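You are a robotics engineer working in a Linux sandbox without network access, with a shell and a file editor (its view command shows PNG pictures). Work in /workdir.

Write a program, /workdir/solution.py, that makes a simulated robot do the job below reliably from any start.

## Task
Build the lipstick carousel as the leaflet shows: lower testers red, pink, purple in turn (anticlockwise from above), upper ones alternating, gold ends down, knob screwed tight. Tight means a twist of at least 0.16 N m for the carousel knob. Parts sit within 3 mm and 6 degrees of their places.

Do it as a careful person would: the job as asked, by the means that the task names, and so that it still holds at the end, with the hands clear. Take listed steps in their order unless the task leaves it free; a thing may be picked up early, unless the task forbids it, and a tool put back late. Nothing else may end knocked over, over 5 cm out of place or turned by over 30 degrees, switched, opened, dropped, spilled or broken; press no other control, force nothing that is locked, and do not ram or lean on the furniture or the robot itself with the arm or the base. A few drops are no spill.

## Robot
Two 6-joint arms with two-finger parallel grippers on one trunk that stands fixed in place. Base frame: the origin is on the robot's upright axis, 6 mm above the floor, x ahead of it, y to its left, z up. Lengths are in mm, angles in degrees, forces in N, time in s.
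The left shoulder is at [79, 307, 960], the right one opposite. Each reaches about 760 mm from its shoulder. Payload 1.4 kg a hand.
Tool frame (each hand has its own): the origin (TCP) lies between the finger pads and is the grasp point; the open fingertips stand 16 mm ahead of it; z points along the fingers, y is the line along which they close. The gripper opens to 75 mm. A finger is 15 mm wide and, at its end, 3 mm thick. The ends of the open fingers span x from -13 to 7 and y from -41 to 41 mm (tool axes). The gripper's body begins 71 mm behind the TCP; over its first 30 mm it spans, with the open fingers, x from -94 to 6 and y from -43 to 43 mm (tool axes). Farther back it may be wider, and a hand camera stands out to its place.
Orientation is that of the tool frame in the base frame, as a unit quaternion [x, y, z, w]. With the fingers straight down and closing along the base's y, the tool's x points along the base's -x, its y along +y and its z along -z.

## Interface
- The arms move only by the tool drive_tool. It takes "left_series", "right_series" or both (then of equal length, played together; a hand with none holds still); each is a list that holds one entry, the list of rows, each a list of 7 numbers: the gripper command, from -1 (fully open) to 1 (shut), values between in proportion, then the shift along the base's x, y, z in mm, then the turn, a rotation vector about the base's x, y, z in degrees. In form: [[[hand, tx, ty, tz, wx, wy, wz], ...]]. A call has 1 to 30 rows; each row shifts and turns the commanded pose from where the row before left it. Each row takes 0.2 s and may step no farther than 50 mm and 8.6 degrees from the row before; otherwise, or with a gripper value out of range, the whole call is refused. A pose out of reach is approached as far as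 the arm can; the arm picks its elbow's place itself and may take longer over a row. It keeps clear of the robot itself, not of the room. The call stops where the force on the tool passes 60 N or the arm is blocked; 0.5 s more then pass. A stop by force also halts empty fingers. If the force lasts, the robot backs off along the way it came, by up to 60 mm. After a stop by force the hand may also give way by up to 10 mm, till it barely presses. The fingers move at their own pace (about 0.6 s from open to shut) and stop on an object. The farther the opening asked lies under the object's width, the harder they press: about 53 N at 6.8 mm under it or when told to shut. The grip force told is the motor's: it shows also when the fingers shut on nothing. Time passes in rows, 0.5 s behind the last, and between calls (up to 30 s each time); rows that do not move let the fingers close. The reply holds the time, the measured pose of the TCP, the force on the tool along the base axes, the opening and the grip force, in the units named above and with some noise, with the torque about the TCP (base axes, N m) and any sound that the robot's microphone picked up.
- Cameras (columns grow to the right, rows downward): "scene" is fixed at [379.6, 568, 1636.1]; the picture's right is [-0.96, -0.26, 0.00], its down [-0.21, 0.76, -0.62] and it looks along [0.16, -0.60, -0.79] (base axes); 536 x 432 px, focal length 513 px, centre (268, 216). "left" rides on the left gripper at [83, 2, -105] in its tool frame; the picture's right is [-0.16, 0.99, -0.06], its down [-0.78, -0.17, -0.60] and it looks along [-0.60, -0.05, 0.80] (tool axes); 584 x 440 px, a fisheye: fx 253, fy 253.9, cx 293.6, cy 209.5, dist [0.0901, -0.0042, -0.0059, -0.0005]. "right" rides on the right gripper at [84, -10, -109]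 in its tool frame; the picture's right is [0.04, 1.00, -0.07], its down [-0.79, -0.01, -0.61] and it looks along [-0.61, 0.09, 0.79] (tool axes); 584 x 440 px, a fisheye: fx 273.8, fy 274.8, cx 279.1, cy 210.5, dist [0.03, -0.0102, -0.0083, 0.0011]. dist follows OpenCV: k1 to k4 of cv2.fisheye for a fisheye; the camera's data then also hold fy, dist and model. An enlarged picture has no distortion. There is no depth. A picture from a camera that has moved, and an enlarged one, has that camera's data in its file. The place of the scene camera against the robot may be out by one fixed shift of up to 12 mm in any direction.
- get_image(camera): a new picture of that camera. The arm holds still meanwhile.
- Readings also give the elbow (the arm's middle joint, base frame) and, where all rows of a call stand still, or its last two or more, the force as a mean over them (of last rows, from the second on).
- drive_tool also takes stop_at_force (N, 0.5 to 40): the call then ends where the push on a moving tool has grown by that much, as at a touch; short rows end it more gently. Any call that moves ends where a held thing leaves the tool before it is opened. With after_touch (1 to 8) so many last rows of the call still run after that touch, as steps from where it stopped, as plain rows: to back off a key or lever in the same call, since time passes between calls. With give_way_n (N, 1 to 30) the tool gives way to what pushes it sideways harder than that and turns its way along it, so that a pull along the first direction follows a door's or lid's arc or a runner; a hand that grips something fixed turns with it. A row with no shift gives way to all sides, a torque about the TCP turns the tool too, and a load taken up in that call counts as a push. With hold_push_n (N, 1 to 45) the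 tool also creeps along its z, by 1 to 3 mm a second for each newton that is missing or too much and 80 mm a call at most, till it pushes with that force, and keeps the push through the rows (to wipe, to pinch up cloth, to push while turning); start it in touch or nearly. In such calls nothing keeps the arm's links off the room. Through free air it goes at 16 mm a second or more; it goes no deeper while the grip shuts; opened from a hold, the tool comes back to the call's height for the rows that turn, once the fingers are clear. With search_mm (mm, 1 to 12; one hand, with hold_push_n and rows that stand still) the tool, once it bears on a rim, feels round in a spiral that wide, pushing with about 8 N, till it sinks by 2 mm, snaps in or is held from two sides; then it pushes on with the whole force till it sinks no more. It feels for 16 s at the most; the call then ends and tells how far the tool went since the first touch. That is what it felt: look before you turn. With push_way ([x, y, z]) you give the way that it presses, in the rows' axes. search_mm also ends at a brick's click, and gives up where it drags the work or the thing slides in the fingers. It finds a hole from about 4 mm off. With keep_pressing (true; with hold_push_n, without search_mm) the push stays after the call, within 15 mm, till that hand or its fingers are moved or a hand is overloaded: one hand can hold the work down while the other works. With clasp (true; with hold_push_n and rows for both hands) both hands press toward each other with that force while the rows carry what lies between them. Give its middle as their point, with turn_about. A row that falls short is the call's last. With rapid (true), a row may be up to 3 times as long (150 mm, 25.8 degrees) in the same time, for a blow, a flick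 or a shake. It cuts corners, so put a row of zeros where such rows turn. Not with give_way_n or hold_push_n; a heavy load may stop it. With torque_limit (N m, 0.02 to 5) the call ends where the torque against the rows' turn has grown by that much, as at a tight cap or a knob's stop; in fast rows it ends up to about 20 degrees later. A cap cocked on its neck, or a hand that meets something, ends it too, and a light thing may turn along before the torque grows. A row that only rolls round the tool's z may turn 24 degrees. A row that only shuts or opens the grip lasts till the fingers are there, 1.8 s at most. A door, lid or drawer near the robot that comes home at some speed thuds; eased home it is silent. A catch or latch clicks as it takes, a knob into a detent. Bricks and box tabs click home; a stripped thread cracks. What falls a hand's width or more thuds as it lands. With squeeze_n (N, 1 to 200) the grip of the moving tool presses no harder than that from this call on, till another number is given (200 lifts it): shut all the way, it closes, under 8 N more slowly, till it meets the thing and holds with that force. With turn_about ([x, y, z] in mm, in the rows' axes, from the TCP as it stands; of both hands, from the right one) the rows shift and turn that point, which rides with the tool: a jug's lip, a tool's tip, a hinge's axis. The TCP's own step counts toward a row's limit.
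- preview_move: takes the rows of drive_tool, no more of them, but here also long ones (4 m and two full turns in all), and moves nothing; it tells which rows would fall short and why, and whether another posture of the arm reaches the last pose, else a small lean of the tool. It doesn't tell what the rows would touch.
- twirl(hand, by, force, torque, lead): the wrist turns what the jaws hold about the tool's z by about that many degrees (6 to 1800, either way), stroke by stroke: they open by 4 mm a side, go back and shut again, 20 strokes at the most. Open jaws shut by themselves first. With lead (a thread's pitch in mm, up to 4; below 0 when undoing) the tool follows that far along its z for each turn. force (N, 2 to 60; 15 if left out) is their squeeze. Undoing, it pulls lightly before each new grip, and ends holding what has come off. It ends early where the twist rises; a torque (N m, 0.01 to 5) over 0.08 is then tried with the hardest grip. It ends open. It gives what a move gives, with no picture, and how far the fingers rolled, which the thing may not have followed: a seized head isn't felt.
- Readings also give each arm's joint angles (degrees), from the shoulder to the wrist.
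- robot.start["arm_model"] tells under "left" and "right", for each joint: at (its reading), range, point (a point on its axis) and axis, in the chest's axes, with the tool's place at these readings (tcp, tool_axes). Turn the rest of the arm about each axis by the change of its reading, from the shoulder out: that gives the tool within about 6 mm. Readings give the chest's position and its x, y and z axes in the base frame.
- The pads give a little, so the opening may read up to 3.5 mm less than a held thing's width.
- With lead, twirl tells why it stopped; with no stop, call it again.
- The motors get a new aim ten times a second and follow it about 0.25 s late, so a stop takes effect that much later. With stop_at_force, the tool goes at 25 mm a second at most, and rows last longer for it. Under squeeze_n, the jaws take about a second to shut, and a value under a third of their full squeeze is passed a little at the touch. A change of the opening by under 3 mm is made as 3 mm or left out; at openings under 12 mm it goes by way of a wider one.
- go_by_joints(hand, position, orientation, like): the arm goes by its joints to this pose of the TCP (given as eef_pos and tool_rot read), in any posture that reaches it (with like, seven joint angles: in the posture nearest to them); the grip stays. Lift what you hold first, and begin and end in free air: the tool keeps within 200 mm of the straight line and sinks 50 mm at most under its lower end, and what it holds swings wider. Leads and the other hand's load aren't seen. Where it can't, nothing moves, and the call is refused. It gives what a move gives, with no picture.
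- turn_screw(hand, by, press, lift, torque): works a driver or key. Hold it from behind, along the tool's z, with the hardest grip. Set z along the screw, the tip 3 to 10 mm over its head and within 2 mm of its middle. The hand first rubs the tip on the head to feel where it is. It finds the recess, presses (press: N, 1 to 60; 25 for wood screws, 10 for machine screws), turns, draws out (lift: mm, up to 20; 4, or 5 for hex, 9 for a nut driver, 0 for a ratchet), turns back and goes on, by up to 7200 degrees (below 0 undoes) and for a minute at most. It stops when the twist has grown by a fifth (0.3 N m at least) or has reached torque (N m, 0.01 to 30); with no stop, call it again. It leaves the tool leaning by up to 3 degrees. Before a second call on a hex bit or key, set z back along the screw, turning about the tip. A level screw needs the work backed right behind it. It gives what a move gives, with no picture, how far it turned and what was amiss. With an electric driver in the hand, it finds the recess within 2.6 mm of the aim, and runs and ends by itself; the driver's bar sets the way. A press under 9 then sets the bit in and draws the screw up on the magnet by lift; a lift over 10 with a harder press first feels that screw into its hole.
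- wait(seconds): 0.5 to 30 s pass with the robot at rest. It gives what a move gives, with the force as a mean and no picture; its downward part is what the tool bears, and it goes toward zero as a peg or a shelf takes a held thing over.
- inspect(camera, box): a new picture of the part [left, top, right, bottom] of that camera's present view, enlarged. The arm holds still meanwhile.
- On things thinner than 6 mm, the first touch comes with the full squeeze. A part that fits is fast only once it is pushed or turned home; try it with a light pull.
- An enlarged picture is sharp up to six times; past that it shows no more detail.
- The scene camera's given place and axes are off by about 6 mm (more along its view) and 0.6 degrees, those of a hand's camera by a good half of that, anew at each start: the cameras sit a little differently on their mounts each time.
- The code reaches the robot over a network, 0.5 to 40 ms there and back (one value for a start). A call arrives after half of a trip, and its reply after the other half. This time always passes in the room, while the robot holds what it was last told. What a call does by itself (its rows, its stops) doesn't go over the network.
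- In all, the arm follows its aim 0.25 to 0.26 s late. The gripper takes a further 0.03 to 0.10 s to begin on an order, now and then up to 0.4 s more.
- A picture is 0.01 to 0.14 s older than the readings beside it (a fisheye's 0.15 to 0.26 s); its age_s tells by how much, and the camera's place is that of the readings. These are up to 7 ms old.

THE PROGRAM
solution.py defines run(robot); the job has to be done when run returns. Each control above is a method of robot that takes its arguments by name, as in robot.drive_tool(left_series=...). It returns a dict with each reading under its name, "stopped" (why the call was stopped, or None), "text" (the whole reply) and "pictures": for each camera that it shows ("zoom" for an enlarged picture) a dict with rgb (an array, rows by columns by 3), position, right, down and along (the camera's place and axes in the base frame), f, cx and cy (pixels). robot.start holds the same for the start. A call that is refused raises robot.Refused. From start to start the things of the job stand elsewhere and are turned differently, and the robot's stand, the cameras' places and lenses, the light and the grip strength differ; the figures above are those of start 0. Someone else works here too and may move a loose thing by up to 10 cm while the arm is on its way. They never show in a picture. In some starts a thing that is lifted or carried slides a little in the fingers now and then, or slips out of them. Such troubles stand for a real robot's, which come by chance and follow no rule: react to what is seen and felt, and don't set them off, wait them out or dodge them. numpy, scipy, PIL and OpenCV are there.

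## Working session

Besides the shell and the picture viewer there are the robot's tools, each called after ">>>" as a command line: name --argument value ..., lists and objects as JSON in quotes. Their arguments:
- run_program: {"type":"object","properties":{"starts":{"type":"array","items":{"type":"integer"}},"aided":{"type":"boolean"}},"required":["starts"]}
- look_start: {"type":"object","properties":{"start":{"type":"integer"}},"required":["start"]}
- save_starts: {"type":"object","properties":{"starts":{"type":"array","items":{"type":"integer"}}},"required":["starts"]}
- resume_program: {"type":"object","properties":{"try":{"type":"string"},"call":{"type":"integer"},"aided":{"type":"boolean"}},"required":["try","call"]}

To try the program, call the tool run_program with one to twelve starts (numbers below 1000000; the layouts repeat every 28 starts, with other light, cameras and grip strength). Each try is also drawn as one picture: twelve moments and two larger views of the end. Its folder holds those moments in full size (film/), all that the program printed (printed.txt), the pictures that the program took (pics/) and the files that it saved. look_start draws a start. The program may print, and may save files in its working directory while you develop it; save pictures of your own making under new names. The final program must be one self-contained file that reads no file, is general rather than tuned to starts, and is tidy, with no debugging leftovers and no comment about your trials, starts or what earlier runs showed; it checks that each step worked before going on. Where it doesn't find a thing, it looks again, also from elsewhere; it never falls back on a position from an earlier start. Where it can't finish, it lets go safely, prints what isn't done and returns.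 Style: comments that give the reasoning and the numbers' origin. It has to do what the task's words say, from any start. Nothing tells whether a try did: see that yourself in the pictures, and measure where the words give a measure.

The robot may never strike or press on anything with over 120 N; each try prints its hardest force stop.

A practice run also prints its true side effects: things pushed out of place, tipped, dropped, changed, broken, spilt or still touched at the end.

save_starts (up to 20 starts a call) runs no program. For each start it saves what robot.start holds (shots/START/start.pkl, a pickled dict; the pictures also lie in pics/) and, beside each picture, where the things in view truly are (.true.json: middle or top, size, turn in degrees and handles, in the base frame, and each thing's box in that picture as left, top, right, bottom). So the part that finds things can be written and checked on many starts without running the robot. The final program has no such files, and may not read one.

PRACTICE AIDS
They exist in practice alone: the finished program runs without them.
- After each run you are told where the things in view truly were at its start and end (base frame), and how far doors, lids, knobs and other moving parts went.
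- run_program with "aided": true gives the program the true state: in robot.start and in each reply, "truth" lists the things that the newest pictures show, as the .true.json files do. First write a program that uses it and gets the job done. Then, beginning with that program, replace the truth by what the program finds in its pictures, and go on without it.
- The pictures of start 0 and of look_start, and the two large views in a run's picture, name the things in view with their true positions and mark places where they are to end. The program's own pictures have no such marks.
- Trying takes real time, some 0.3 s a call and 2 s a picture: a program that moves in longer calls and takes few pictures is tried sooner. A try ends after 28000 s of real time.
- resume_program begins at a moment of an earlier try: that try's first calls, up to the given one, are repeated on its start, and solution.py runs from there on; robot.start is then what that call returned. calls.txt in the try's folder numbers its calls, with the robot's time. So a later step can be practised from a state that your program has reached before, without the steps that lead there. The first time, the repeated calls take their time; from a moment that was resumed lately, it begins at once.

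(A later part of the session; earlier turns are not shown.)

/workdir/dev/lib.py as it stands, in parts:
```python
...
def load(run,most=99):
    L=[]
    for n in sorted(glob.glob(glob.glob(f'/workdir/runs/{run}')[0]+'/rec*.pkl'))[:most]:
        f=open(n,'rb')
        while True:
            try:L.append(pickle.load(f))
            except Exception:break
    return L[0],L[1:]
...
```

>>> run_program --starts '[126,128,129,130,131,132,133,134]'

```text
start 126: the program ran to its end; ended at 1053 s after 818 calls; force stops 0; side effects: none; picture: runs/037_start126/film.png
truly, at the start (base frame, mm): carousel foot middle [504.0, 6.0, 845.0], turned -103.0 degrees; thrust ring middle [655.0, -26.0, 745.0], turned -130.0 degrees; thrust ring middle [568.0, 392.0, 745.0], turned -101.0 degrees; large carousel plate middle [624.0, 235.0, 758.0], turned -92.0 degrees; spacer tube middle [642.0, 353.0, 765.0], turned -101.0 degrees; small carousel plate middle [452.0, 234.0, 758.0], turned -83.0 degrees; sign drum middle [652.0, -80.0, 763.0], turned -123.0 degrees; red lipstick tester middle [461.0, -285.0, 778.0], turned 178.0 degrees; pink lipstick tester middle [498.0, -238.0, 778.0], turned -112.0 degrees; purple lipstick tester middle [442.0, -166.0, 778.0], turned -118.0 degrees; red lipstick tester middle [485.0, -159.0, 778.0], turned 10.0 degrees; pink lipstick tester middle [448.0, -205.0, 778.0], turned -128.0 degrees; purple lipstick tester middle [511.0, -317.0, 778.0], turned -74.0 degrees; orange lipstick tester middle [491.0, -198.0, 778.0], turned -133.0 degrees; brown lipstick tester middle [454.0, -245.0, 778.0], turned -141.0 degrees; orange lipstick tester middle [467.0, -324.0, 778.0], turned 64.0 degrees
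truly, at the end (base frame, mm): carousel foot middle [505.0, 5.0, 845.0], turned -104.0 degrees; thrust ring middle [504.0, 5.0, 853.0], turned 85.0 degrees; large carousel plate middle [504.0, 5.0, 784.0], turned -60.0 degrees; spacer tube middle [504.0, 5.0, 825.0], turned 47.0 degrees; small carousel plate middle [505.0, 5.0, 875.0], turned 169.0 degrees; sign drum middle [505.0, 5.0, 914.0], turned -143.0 degrees; red lipstick tester middle [528.0, -39.0, 804.0], turned -115.0 degrees; pink lipstick tester middle [554.0, 4.0, 804.0], turned 110.0 degrees; purple lipstick tester middle [478.0, -38.0, 804.0], turned -49.0 degrees; red lipstick tester middle [480.0, 48.0, 804.0], turned -80.0 degrees; pink lipstick tester middle [454.0, 6.0, 804.0], turned -139.0 degrees; purple lipstick tester middle [530.0, 47.0, 804.0], turned -139.0 degrees; orange lipstick tester middle [471.0, -17.0, 895.0], turned -113.0 degrees; brown lipstick tester middle [483.0, 39.0, 895.0], turned 158.0 degrees; orange lipstick tester middle [539.0, 28.0, 895.0], turned -44.0 degrees; brown lipstick tester middle [526.0, -28.0, 895.0], turned -152.0 degrees
The carousel is built; the knob sits 1.9 mm over the drum and holds 0.25 N m.

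start 128: the program ran to its end; ended at 1248 s after 944 calls; force stops 0; side effects: none; picture: runs/037_start128/film.png
truly, at the start (base frame, mm): carousel foot middle [581.0, -19.0, 844.0], turned -68.0 degrees; thrust ring middle [608.0, 96.0, 736.0], turned -64.0 degrees; thrust ring middle [661.0, 366.0, 736.0], turned -115.0 degrees; large carousel plate middle [629.0, 215.0, 750.0], turned -84.0 degrees; spacer tube middle [506.0, 350.0, 757.0], turned -87.0 degrees; small carousel plate middle [478.0, 154.0, 750.0], turned -102.0 degrees; sign drum middle [747.0, -30.0, 755.0], turned -143.0 degrees; red lipstick tester middle [504.0, -295.0, 772.0], turned -28.0 degrees; pink lipstick tester middle [550.0, -250.0, 772.0], turned -152.0 degrees; purple lipstick tester middle [500.0, -165.0, 772.0], turned -130.0 degrees; red lipstick tester middle [547.0, -163.0, 772.0], turned 26.0 degrees; pink lipstick tester middle [501.0, -208.0, 772.0], turned -89.0 degrees; purple lipstick tester middle [552.0, -337.0, 772.0], turned -45.0 degrees; orange lipstick tester middle [549.0, -207.0, 772.0], turned -134.0 degrees; brown lipstick tester middle [502.0, -251.0, 772.0], turned -48.0 degrees; orange lipstick tester middle [505.0, -338.0, 772.0], turned 110.0 degrees
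truly, at the end (base frame, mm): carousel foot middle [581.0, -20.0, 844.0], turned -69.0 degrees; thrust ring middle [582.0, -20.0, 853.0], turned -151.0 degrees; large carousel plate middle [582.0, -20.0, 778.0], turned 154.0 degrees; spacer tube middle [581.0, -19.0, 822.0], turned -125.0 degrees; small carousel plate middle [582.0, -20.0, 876.0], turned 106.0 degrees; sign drum middle [581.0, -20.0, 918.0], turned 153.0 degrees; red lipstick tester middle [579.0, 34.0, 800.0], turned -127.0 degrees; pink lipstick tester middle [534.0, 4.0, 800.0], turned -156.0 degrees; purple lipstick tester middle [626.0, 10.0, 800.0], turned 96.0 degrees; red lipstick tester middle [585.0, -74.0, 800.0], turned 123.0 degrees; pink lipstick tester middle [630.0, -44.0, 800.0], turned 77.0 degrees; purple lipstick tester middle [537.0, -50.0, 800.0], turned -38.0 degrees; orange lipstick tester middle [544.0, 1.0, 898.0], turned -119.0 degrees; brown lipstick tester middle [603.0, 17.0, 898.0], turned -153.0 degrees; orange lipstick tester middle [620.0, -42.0, 898.0], turned -61.0 degrees; brown lipstick tester middle [560.0, -58.0, 898.0], turned 74.0 degrees
Trouble: the drum is not seen where it should be.
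The carousel is built; the knob sits 1.9 mm over the drum and holds 0.20 N m.

start 129: the program ran to its end; ended at 1346 s after 1048 calls; force stops 0; side effects: none; picture: runs/037_start129/film.png
truly, at the start (base frame, mm): carousel foot middle [571.0, -5.0, 866.0], turned -103.0 degrees; thrust ring middle [733.0, 48.0, 755.0], turned -97.0 degrees; thrust ring middle [623.0, 345.0, 755.0], turned -58.0 degrees; large carousel plate middle [482.0, 172.0, 769.0], turned -70.0 degrees; spacer tube middle [572.0, 303.0, 776.0], turned -102.0 degrees; small carousel plate middle [636.0, 212.0, 769.0], turned -78.0 degrees; sign drum middle [617.0, -189.0, 774.0], turned -73.0 degrees; red lipstick tester middle [428.0, -289.0, 791.0], turned -69.0 degrees; pink lipstick tester middle [485.0, -256.0, 791.0], turned 57.0 degrees; purple lipstick tester middle [456.0, -158.0, 791.0], turned -104.0 degrees; red lipstick tester middle [503.0, -168.0, 791.0], turned -142.0 degrees; pink lipstick tester middle [446.0, -202.0, 791.0], turned -6.0 degrees; purple lipstick tester middle [466.0, -343.0, 791.0], turned -96.0 degrees; orange lipstick tester middle [494.0, -212.0, 791.0], turned -114.0 degrees; brown lipstick tester middle [437.0, -246.0, 791.0], turned 72.0 degrees; orange lipstick tester middle [419.0, -333.0, 791.0], turned -34.0 degrees
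truly, at the end (base frame, mm): carousel foot middle [575.0, -6.0, 866.0], turned -105.0 degrees; thrust ring middle [576.0, -6.0, 875.0], turned 43.0 degrees; large carousel plate middle [575.0, -5.0, 798.0], turned -104.0 degrees; spacer tube middle [576.0, -6.0, 843.0], turned -29.0 degrees; small carousel plate middle [576.0, -6.0, 899.0], turned 135.0 degrees; sign drum middle [575.0, -6.0, 942.0], turned -54.0 degrees; red lipstick tester middle [523.0, -20.0, 820.0], turned -63.0 degrees; pink lipstick tester middle [562.0, -58.0, 820.0], turned 115.0 degrees; purple lipstick tester middle [615.0, -44.0, 820.0], turned 22.0 degrees; red lipstick tester middle [629.0, 10.0, 820.0], turned 54.0 degrees; pink lipstick tester middle [589.0, 48.0, 820.0], turned -70.0 degrees; purple lipstick tester middle [536.0, 33.0, 820.0], turned -116.0 degrees; orange lipstick tester middle [532.0, -6.0, 921.0], turned -94.0 degrees; brown lipstick tester middle [577.0, 38.0, 921.0], turned -35.0 degrees; orange lipstick tester middle [620.0, -7.0, 921.0], turned -170.0 degrees; brown lipstick tester middle [575.0, -51.0, 921.0], turned 79.0 degrees
Trouble: the left arm stopped: stopped in row 6 (left hand): the held thing left the tool; the commanded pose is now the measured one.
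The carousel is built; the knob sits 1.6 mm over the drum and holds 0.27 N m.

start 130: the program ran to its end; ended at 1307 s after 1033 calls; force stops 0; side effects: none; picture: runs/037_start130/film.png
truly, at the start (base frame, mm): carousel foot middle [497.0, -17.0, 850.0], turned -85.0 degrees; thrust ring middle [651.0, 33.0, 737.0], turned -58.0 degrees; thrust ring middle [628.0, 378.0, 737.0], turned -116.0 degrees; large carousel plate middle [445.0, 240.0, 752.0], turned -70.0 degrees; spacer tube middle [543.0, 338.0, 759.0], turned -112.0 degrees; small carousel plate middle [604.0, 250.0, 752.0], turned -74.0 degrees; sign drum middle [667.0, -93.0, 757.0], turned -92.0 degrees; red lipstick tester middle [480.0, -292.0, 774.0], turned -138.0 degrees; pink lipstick tester middle [525.0, -241.0, 774.0], turned -133.0 degrees; purple lipstick tester middle [466.0, -157.0, 774.0], turned 46.0 degrees; red lipstick tester middle [515.0, -151.0, 774.0], turned -43.0 degrees; pink lipstick tester middle [471.0, -202.0, 774.0], turned -44.0 degrees; purple lipstick tester middle [535.0, -332.0, 774.0], turned -119.0 degrees; orange lipstick tester middle [520.0, -196.0, 774.0], turned -161.0 degrees; brown lipstick tester middle [476.0, -247.0, 774.0], turned 90.0 degrees; orange lipstick tester middle [485.0, -337.0, 774.0], turned -172.0 degrees
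truly, at the end (base frame, mm): carousel foot middle [497.0, -16.0, 850.0], turned -85.0 degrees; thrust ring middle [497.0, -17.0, 859.0], turned -157.0 degrees; large carousel plate middle [498.0, -17.0, 781.0], turned 139.0 degrees; spacer tube middle [497.0, -17.0, 827.0], turned -148.0 degrees; small carousel plate middle [497.0, -17.0, 883.0], turned 119.0 degrees; sign drum middle [497.0, -16.0, 928.0], turned -79.0 degrees; red lipstick tester middle [456.0, 21.0, 803.0], turned 139.0 degrees; pink lipstick tester middle [444.0, -35.0, 803.0], turned -123.0 degrees; purple lipstick tester middle [510.0, 38.0, 803.0], turned -75.0 degrees; red lipstick tester middle [539.0, -54.0, 803.0], turned 123.0 degrees; pink lipstick tester middle [551.0, 1.0, 803.0], turned 129.0 degrees; purple lipstick tester middle [486.0, -72.0, 803.0], turned 18.0 degrees; orange lipstick tester middle [454.0, -5.0, 906.0], turned -138.0 degrees; brown lipstick tester middle [511.0, 26.0, 906.0], turned -31.0 degrees; orange lipstick tester middle [541.0, -31.0, 906.0], turned 17.0 degrees; brown lipstick tester middle [484.0, -60.0, 906.0], turned -116.0 degrees
Trouble: the left arm stopped: stopped in row 12 (left hand): the held thing left the tool; the commanded pose is now the measured one.
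The carousel is built; the knob sits 1.8 mm over the drum and holds 0.26 N m.

start 131: the program ran to its end; ended at 1365 s after 1047 calls; force stops 0; side effects: none; picture: runs/037_start131/film.png
truly, at the start (base frame, mm): carousel foot middle [556.0, 32.0, 842.0], turned -99.0 degrees; thrust ring middle [667.0, 78.0, 746.0], turned -58.0 degrees; thrust ring middle [582.0, 356.0, 746.0], turned -98.0 degrees; large carousel plate middle [607.0, 211.0, 758.0], turned -88.0 degrees; spacer tube middle [473.0, 357.0, 765.0], turned -106.0 degrees; small carousel plate middle [469.0, 198.0, 758.0], turned -101.0 degrees; sign drum middle [718.0, -41.0, 763.0], turned -72.0 degrees; red lipstick tester middle [496.0, -292.0, 778.0], turned -39.0 degrees; pink lipstick tester middle [523.0, -241.0, 778.0], turned 49.0 degrees; purple lipstick tester middle [456.0, -182.0, 778.0], turned 0.0 degrees; red lipstick tester middle [497.0, -168.0, 778.0], turned 123.0 degrees; pink lipstick tester middle [469.0, -219.0, 778.0], turned -170.0 degrees; purple lipstick tester middle [549.0, -315.0, 778.0], turned -134.0 degrees; orange lipstick tester middle [510.0, -204.0, 778.0], turned -146.0 degrees; brown lipstick tester middle [483.0, -255.0, 778.0], turned 72.0 degrees; orange lipstick tester middle [509.0, -329.0, 778.0], turned 140.0 degrees
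truly, at the end (base frame, mm): carousel foot middle [562.0, 30.0, 842.0], turned -100.0 degrees; thrust ring middle [561.0, 30.0, 850.0], turned 161.0 degrees; thrust ring middle [562.0, 30.0, 762.0], turned -87.0 degrees; large carousel plate middle [561.0, 30.0, 783.0], turned -55.0 degrees; spacer tube middle [561.0, 30.0, 823.0], turned 53.0 degrees; small carousel plate middle [562.0, 30.0, 871.0], turned 137.0 degrees; sign drum middle [562.0, 30.0, 909.0], turned -53.0 degrees; red lipstick tester middle [589.0, -10.0, 803.0], turned 43.0 degrees; pink lipstick tester middle [609.0, 33.0, 803.0], turned -139.0 degrees; purple lipstick tester middle [540.0, -14.0, 803.0], turned 69.0 degrees; red lipstick tester middle [534.0, 70.0, 803.0], turned 91.0 degrees; pink lipstick tester middle [513.0, 26.0, 803.0], turned 178.0 degrees; purple lipstick tester middle [582.0, 73.0, 803.0], turned 180.0 degrees; orange lipstick tester middle [523.0, 29.0, 891.0], turned -123.0 degrees; brown lipstick tester middle [561.0, 69.0, 891.0], turned -9.0 degrees; orange lipstick tester middle [601.0, 31.0, 891.0], turned 2.0 degrees
Trouble: the left arm stopped: stopped in row 7 (left hand): the held thing left the tool; the commanded pose is now the measured one.
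Trouble: the left arm stopped: stopped in row 6 (left hand): the held thing left the tool; the commanded pose is now the measured one.
The carousel is built; the knob sits 2.0 mm over the drum and holds 0.21 N m.

start 132: the program ran to its end; ended at 1229 s after 950 calls; force stops 0; side effects: none; picture: runs/037_start132/film.png
truly, at the start (base frame, mm): carousel foot middle [538.0, 54.0, 837.0], turned -71.0 degrees; thrust ring middle [684.0, 56.0, 738.0], turned -89.0 degrees; thrust ring middle [603.0, 381.0, 738.0], turned -84.0 degrees; large carousel plate middle [487.0, 234.0, 751.0], turned -74.0 degrees; spacer tube middle [439.0, 381.0, 757.0], turned -97.0 degrees; small carousel plate middle [643.0, 276.0, 751.0], turned -86.0 degrees; sign drum middle [718.0, -53.0, 755.0], turned -94.0 degrees; red lipstick tester middle [514.0, -260.0, 771.0], turned -1.0 degrees; pink lipstick tester middle [538.0, -206.0, 771.0], turned 35.0 degrees; purple lipstick tester middle [465.0, -150.0, 771.0], turned 67.0 degrees; red lipstick tester middle [506.0, -132.0, 771.0], turned -43.0 degrees; pink lipstick tester middle [482.0, -187.0, 771.0], turned 53.0 degrees; purple lipstick tester middle [570.0, -279.0, 771.0], turned -67.0 degrees; orange lipstick tester middle [522.0, -169.0, 771.0], turned 108.0 degrees; brown lipstick tester middle [498.0, -223.0, 771.0], turned 151.0 degrees; orange lipstick tester middle [530.0, -297.0, 771.0], turned -116.0 degrees
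truly, at the end (base frame, mm): carousel foot middle [538.0, 54.0, 837.0], turned -72.0 degrees; thrust ring middle [538.0, 54.0, 845.0], turned -40.0 degrees; thrust ring middle [538.0, 54.0, 755.0], turned -122.0 degrees; large carousel plate middle [538.0, 54.0, 776.0], turned 140.0 degrees; spacer tube middle [538.0, 54.0, 817.0], turned -112.0 degrees; small carousel plate middle [538.0, 54.0, 867.0], turned 156.0 degrees; sign drum middle [538.0, 54.0, 906.0], turned -56.0 degrees; red lipstick tester middle [501.0, 86.0, 796.0], turned -97.0 degrees; pink lipstick tester middle [491.0, 36.0, 796.0], turned 69.0 degrees; purple lipstick tester middle [547.0, 103.0, 796.0], turned -51.0 degrees; red lipstick tester middle [576.0, 21.0, 796.0], turned 106.0 degrees; pink lipstick tester middle [585.0, 70.0, 796.0], turned -133.0 degrees; purple lipstick tester middle [529.0, 5.0, 796.0], turned 47.0 degrees; orange lipstick tester middle [500.0, 39.0, 887.0], turned 129.0 degrees; brown lipstick tester middle [524.0, 91.0, 887.0], turned 78.0 degrees; orange lipstick tester middle [576.0, 68.0, 887.0], turned 122.0 degrees
Trouble: the spacer sticks on the post.
The carousel is built; the knob sits 1.9 mm over the drum and holds 0.40 N m.

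start 133: the program ran to its end; ended at 1077 s after 808 calls; force stops 0; side effects: none; picture: runs/037_start133/film.png
truly, at the start (base frame, mm): carousel foot middle [542.0, -20.0, 855.0], turned -92.0 degrees; thrust ring middle [643.0, 91.0, 749.0], turned -126.0 degrees; thrust ring middle [596.0, 313.0, 749.0], turned -108.0 degrees; large carousel plate middle [658.0, 224.0, 762.0], turned -68.0 degrees; spacer tube middle [505.0, 347.0, 770.0], turned -90.0 degrees; small carousel plate middle [439.0, 175.0, 762.0], turned -101.0 degrees; sign drum middle [752.0, -115.0, 768.0], turned -93.0 degrees; red lipstick tester middle [434.0, -310.0, 784.0], turned -73.0 degrees; pink lipstick tester middle [493.0, -285.0, 784.0], turned 165.0 degrees; purple lipstick tester middle [477.0, -189.0, 784.0], turned 70.0 degrees; red lipstick tester middle [522.0, -204.0, 784.0], turned 20.0 degrees; pink lipstick tester middle [463.0, -229.0, 784.0], turned -42.0 degrees; purple lipstick tester middle [464.0, -366.0, 784.0], turned -178.0 degrees; orange lipstick tester middle [507.0, -245.0, 784.0], turned 84.0 degrees; brown lipstick tester middle [449.0, -270.0, 784.0], turned -35.0 degrees; orange lipstick tester middle [420.0, -351.0, 784.0], turned -26.0 degrees
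truly, at the end (base frame, mm): carousel foot middle [543.0, -21.0, 855.0], turned -94.0 degrees; thrust ring middle [543.0, -20.0, 864.0], turned -57.0 degrees; thrust ring middle [542.0, -21.0, 767.0], turned 60.0 degrees; large carousel plate middle [543.0, -20.0, 790.0], turned -165.0 degrees; spacer tube middle [543.0, -20.0, 834.0], turned -57.0 degrees; small carousel plate middle [543.0, -21.0, 887.0], turned 140.0 degrees; sign drum middle [543.0, -21.0, 929.0], turned -78.0 degrees; red lipstick tester middle [491.0, -33.0, 811.0], turned -103.0 degrees; pink lipstick tester middle [530.0, -71.0, 811.0], turned -103.0 degrees; purple lipstick tester middle [580.0, -58.0, 811.0], turned -132.0 degrees; red lipstick tester middle [595.0, -7.0, 811.0], turned -118.0 degrees; pink lipstick tester middle [558.0, 31.0, 811.0], turned -162.0 degrees; purple lipstick tester middle [506.0, 18.0, 811.0], turned 136.0 degrees; orange lipstick tester middle [501.0, -25.0, 908.0], turned 108.0 degrees; brown lipstick tester middle [541.0, 21.0, 908.0], turned -120.0 degrees; orange lipstick tester middle [586.0, -18.0, 908.0], turned -165.0 degrees
The carousel is built; the knob sits 2.3 mm over the drum and holds 0.23 N m.

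start 134: the program ran to its end; ended at 1188 s after 942 calls; force stops 0; side effects: none; picture: runs/037_start134/film.png
truly, at the start (base frame, mm): carousel foot middle [595.0, -32.0, 833.0], turned -99.0 degrees; thrust ring middle [643.0, 68.0, 735.0], turned -93.0 degrees; thrust ring middle [639.0, 299.0, 735.0], turned -48.0 degrees; large carousel plate middle [673.0, 170.0, 748.0], turned -82.0 degrees; spacer tube middle [530.0, 339.0, 754.0], turned -125.0 degrees; small carousel plate middle [458.0, 158.0, 748.0], turned -88.0 degrees; sign drum middle [631.0, -142.0, 753.0], turned -88.0 degrees; red lipstick tester middle [480.0, -332.0, 768.0], turned -32.0 degrees; pink lipstick tester middle [508.0, -281.0, 768.0], turned 115.0 degrees; purple lipstick tester middle [442.0, -220.0, 768.0], turned -8.0 degrees; red lipstick tester middle [483.0, -206.0, 768.0], turned 133.0 degrees; pink lipstick tester middle [455.0, -257.0, 768.0], turned 21.0 degrees; purple lipstick tester middle [533.0, -356.0, 768.0], turned -13.0 degrees; orange lipstick tester middle [496.0, -244.0, 768.0], turned 79.0 degrees; brown lipstick tester middle [467.0, -295.0, 768.0], turned -146.0 degrees; orange lipstick tester middle [492.0, -370.0, 768.0], turned 133.0 degrees
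truly, at the end (base frame, mm): carousel foot middle [596.0, -34.0, 833.0], turned -103.0 degrees; thrust ring middle [596.0, -34.0, 841.0], turned -94.0 degrees; large carousel plate middle [597.0, -34.0, 773.0], turned -147.0 degrees; spacer tube middle [596.0, -34.0, 813.0], turned -166.0 degrees; small carousel plate middle [596.0, -34.0, 862.0], turned 101.0 degrees; sign drum middle [596.0, -34.0, 901.0], turned -82.0 degrees; red lipstick tester middle [554.0, -12.0, 793.0], turned -69.0 degrees; pink lipstick tester middle [556.0, -61.0, 793.0], turned 168.0 degrees; purple lipstick tester middle [595.0, 14.0, 793.0], turned -130.0 degrees; red lipstick tester middle [640.0, -57.0, 793.0], turned -68.0 degrees; pink lipstick tester middle [638.0, -9.0, 793.0], turned -91.0 degrees; orange lipstick tester middle [564.0, -13.0, 882.0], turned 97.0 degrees; brown lipstick tester middle [619.0, -2.0, 882.0], turned 90.0 degrees; orange lipstick tester middle [629.0, -57.0, 882.0], turned -45.0 degrees; brown lipstick tester middle [574.0, -67.0, 882.0], turned -137.0 degrees; carousel knob middle [596.0, -34.0, 934.0], turned 132.0 degrees
Trouble: the left arm stopped: stopped in row 6 (left hand): the held thing left the tool; the commanded pose is now the measured one.
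The carousel is built; the knob sits 3.0 mm over the drum and holds 0.31 N m.
```

```bash
cd /workdir/dev && python - <<'P'
from lib import *
for run,c in (('036_start122',463),('036_start124',81),('036_start124',433),('036_start125',86),('035_start116',55)):
    st,L=load(run)
    for i in range(c-3,c):
        n,k,r=L[i]
        if n=='drive_tool': print(run,i+1,len(k.get('left_series',[[]])[0]),r['clock'],r['left_eef_pos'],r['left_opening'],r['left_grasp_force'],r['left_ft_force'],r.get('heard'))
P
cd ..; for s in 122 124 125; do grep -E "plan (large|small) plate|again" runs/036_start$s/log.txt | cut -c1-110; done; grep -l "left the tool" runs/0[12]*/log.txt | while read f; do echo $f $(grep -B12 -m1 "STOP.*left the tool" $f | grep -E "plan|put|DROP" | tail -1 | cut -c1-40); done; grep -c . runs/037_start131/calls.txt; grep -n "left the tool" runs/037_*/calls.txt | cut -c1-140
```

```text
036_start122 461 1 589.1 [592.6, 200.3, 775.7] 27.7 16.1 [0.4, 0.0, 0.1] None
036_start122 462 7 591.6 [586.9, 201.5, 801.0] 27.7 15.1 [0.4, -0.4, -1.5] None
036_start122 463 23 593.6 [586.7, 189.9, 858.3] 16.0 0.0 [-0.2, 0.4, -0.3] None
036_start124 79 1 139.4 [491.3, 118.3, 773.9] 29.3 18.6 [-0.3, 0.1, 0.2] None
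036_start124 80 7 141.4 [485.4, 122.3, 794.8] 29.3 18.5 [1.0, 0.9, -2.6] None
036_start124 81 21 144.4 [490.0, 121.1, 896.2] 0.0 45.9 [0.8, -0.3, 0.4] None
036_start124 432 1 550.2 [653.0, 155.5, 774.7] 28.8 17.1 [-0.1, -0.3, 1.7] None
036_start124 433 7 552.2 [653.4, 156.5, 805.1] 20.0 0.0 [-1.6, 0.8, 0.6] None
036_start125 85 1 147.1 [647.1, 169.0, 785.3] 25.5 18.5 [-0.5, 0.4, -0.1] None
036_start125 86 7 149.5 [646.3, 171.4, 815.0] 0.0 38.4 [0.5, -0.3, 1.4] None
035_start116 53 1 101.7 [605.0, 352.0, 753.4] 35.3 16.7 [-1.4, -0.9, 0.7] None
035_start116 54 7 103.6 [603.5, 352.7, 780.4] 35.3 16.4 [1.3, 0.0, -1.6] None
035_start116 55 23 108.3 [553.1, 58.7, 996.0] 0.0 0.1 [-3.7, 1.4, -2.3] thud
84: plan small plate [598.20 198.12 732.76] 6.00 left <[592.9 199.1 771.5] h-10.7 t45.0>
84: plan large plate [448.03 184.75 732.66] 4.04 left <[439.4 187.3 770.3] h-16.6 t59.0>
416: again ring ([682.75 273.55 737.41] [0.00 -0.00 1.00] None)
453: plan small plate [598.61 197.47 732.24] 6.00 left <[593.4 198.4 771. ] h-10.8 t45.0>
511: again small plate ([600.36 203.64 752.60] [0.00 -0.00 1.00] None)
511: plan small plate [600.34 203.67 734.60] 5.87 left <[595.2 202.3 773.4] h13.9 t45.0>
71: plan small plate [655.60 157.14 731.09] 6.00 left <[650.4 158.4 770.8] h-13.5 t45.0>
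71: plan large plate [496.65 118.19 730.96] 4.22 left <[488.4 121.6 769.6] h-22.6 t59.0>
129: again large plate ([489.70 119.89 750.41] [-0.00 -0.00 1.00] None)
129: plan small plate [656.08 156.47 730.36] 6.00 left <[650.8 155.5 770.1] h10.5 t45.0>
129: plan large plate [489.72 119.91 731.63] 4.22 left <[480.7 119.7 770.3] h1.3 t59.0>
420: plan small plate [656.08 156.47 730.36] 6.00 left <[650.9 157.7 770.1] h-13.5 t45.0>
481: again small plate ([650.58 157.29 749.44] [0.00 0.00 1.00] None)
481: plan small plate [650.56 157.29 730.67] 6.00 left <[645.3 156.3 770.4] h10.4 t45.0>
79: plan small plate [489.50 159.79 742.27] 6.00 left <[484.4 161.4 779.4] h-18.1 t45.0>
79: plan large plate [661.48 170.70 742.27] 4.72 left <[652.4 174.  777.6] h-20.1 t62.0>
176: again large plate ([652.76 171.14 760.50] [-0.00 -0.00 1.00] None)
176: plan small plate [489.74 159.93 741.87] 6.00 left <[484.4 159.4 779. ] h5.9 t45.0>
176: plan large plate [652.77 171.17 743.81] 4.60 left <[644.9 165.5 779.1] h35.7 t62.0>
459: plan small plate [489.74 159.93 741.87] 6.00 left <[484.6 161.6 779. ] h-18.1 t45.0>
runs/012_start28/log.txt
runs/026_start71/log.txt
runs/027_start69/log.txt 190: put large plate (-14.56 0 0)
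runs/027_start70/log.txt
runs/027_start75/log.txt
runs/027_start78/log.txt
runs/027_start80/log.txt
runs/027_start81/log.txt 340: put purple tester (5.98 0 0)
runs/027_start82/log.txt
runs/027_start83/log.txt
runs/028_start110/log.txt
runs/028_start111/log.txt
1047
```

View /workdir/runs/037_start131/film.png

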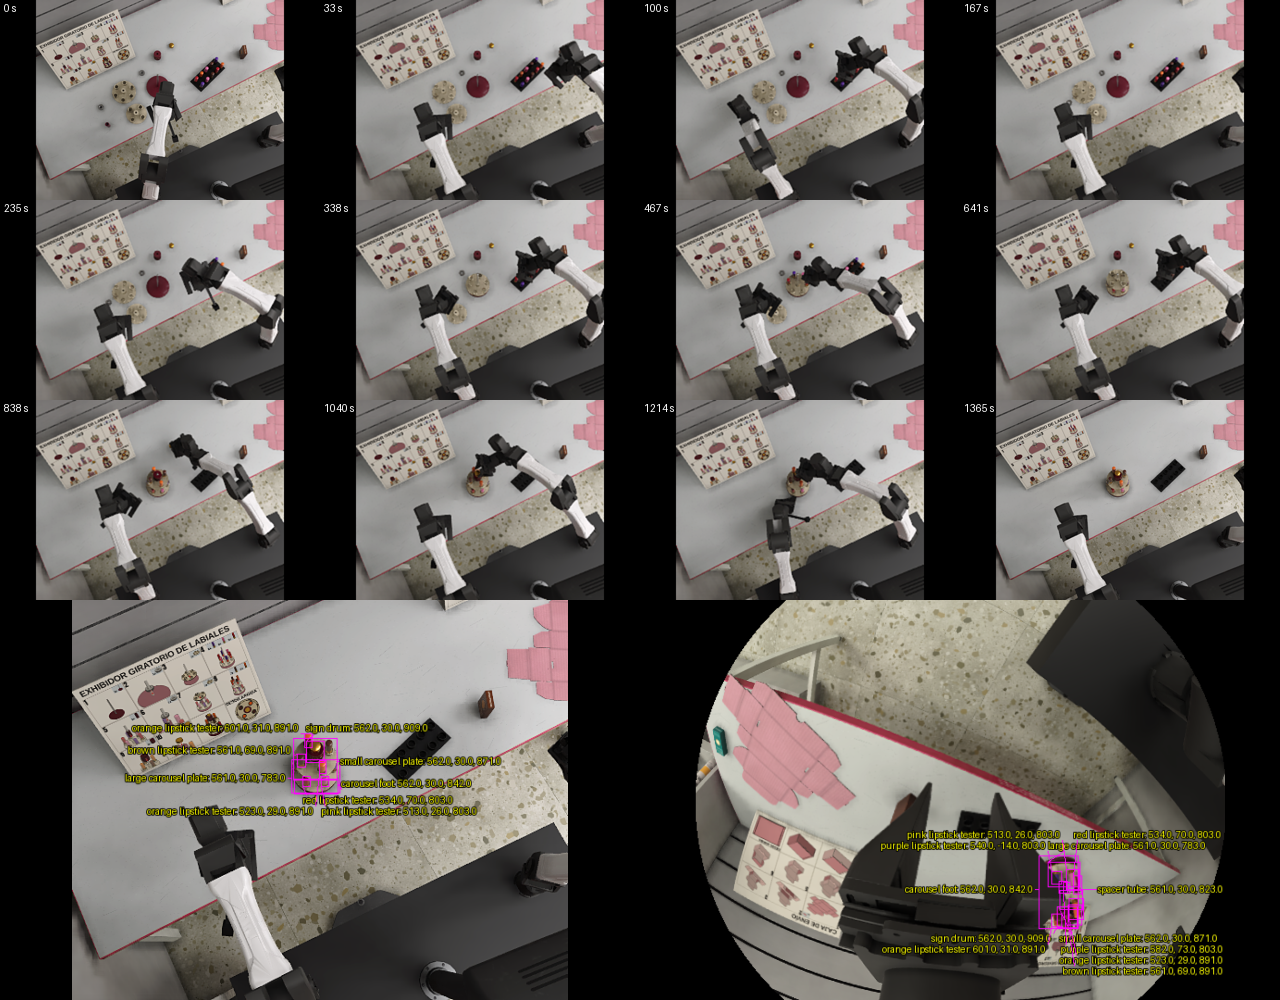

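```bash
cd /workdir && cmp solution.py final_v1.py && echo same && wc -l solution.py && ls runs | tail -12
```

```text
same
2514 solution.py
036_start123
036_start124
036_start125
036_start127
037_start126
037_start128
037_start129
037_start130
037_start131
037_start132
037_start133
037_start134
```

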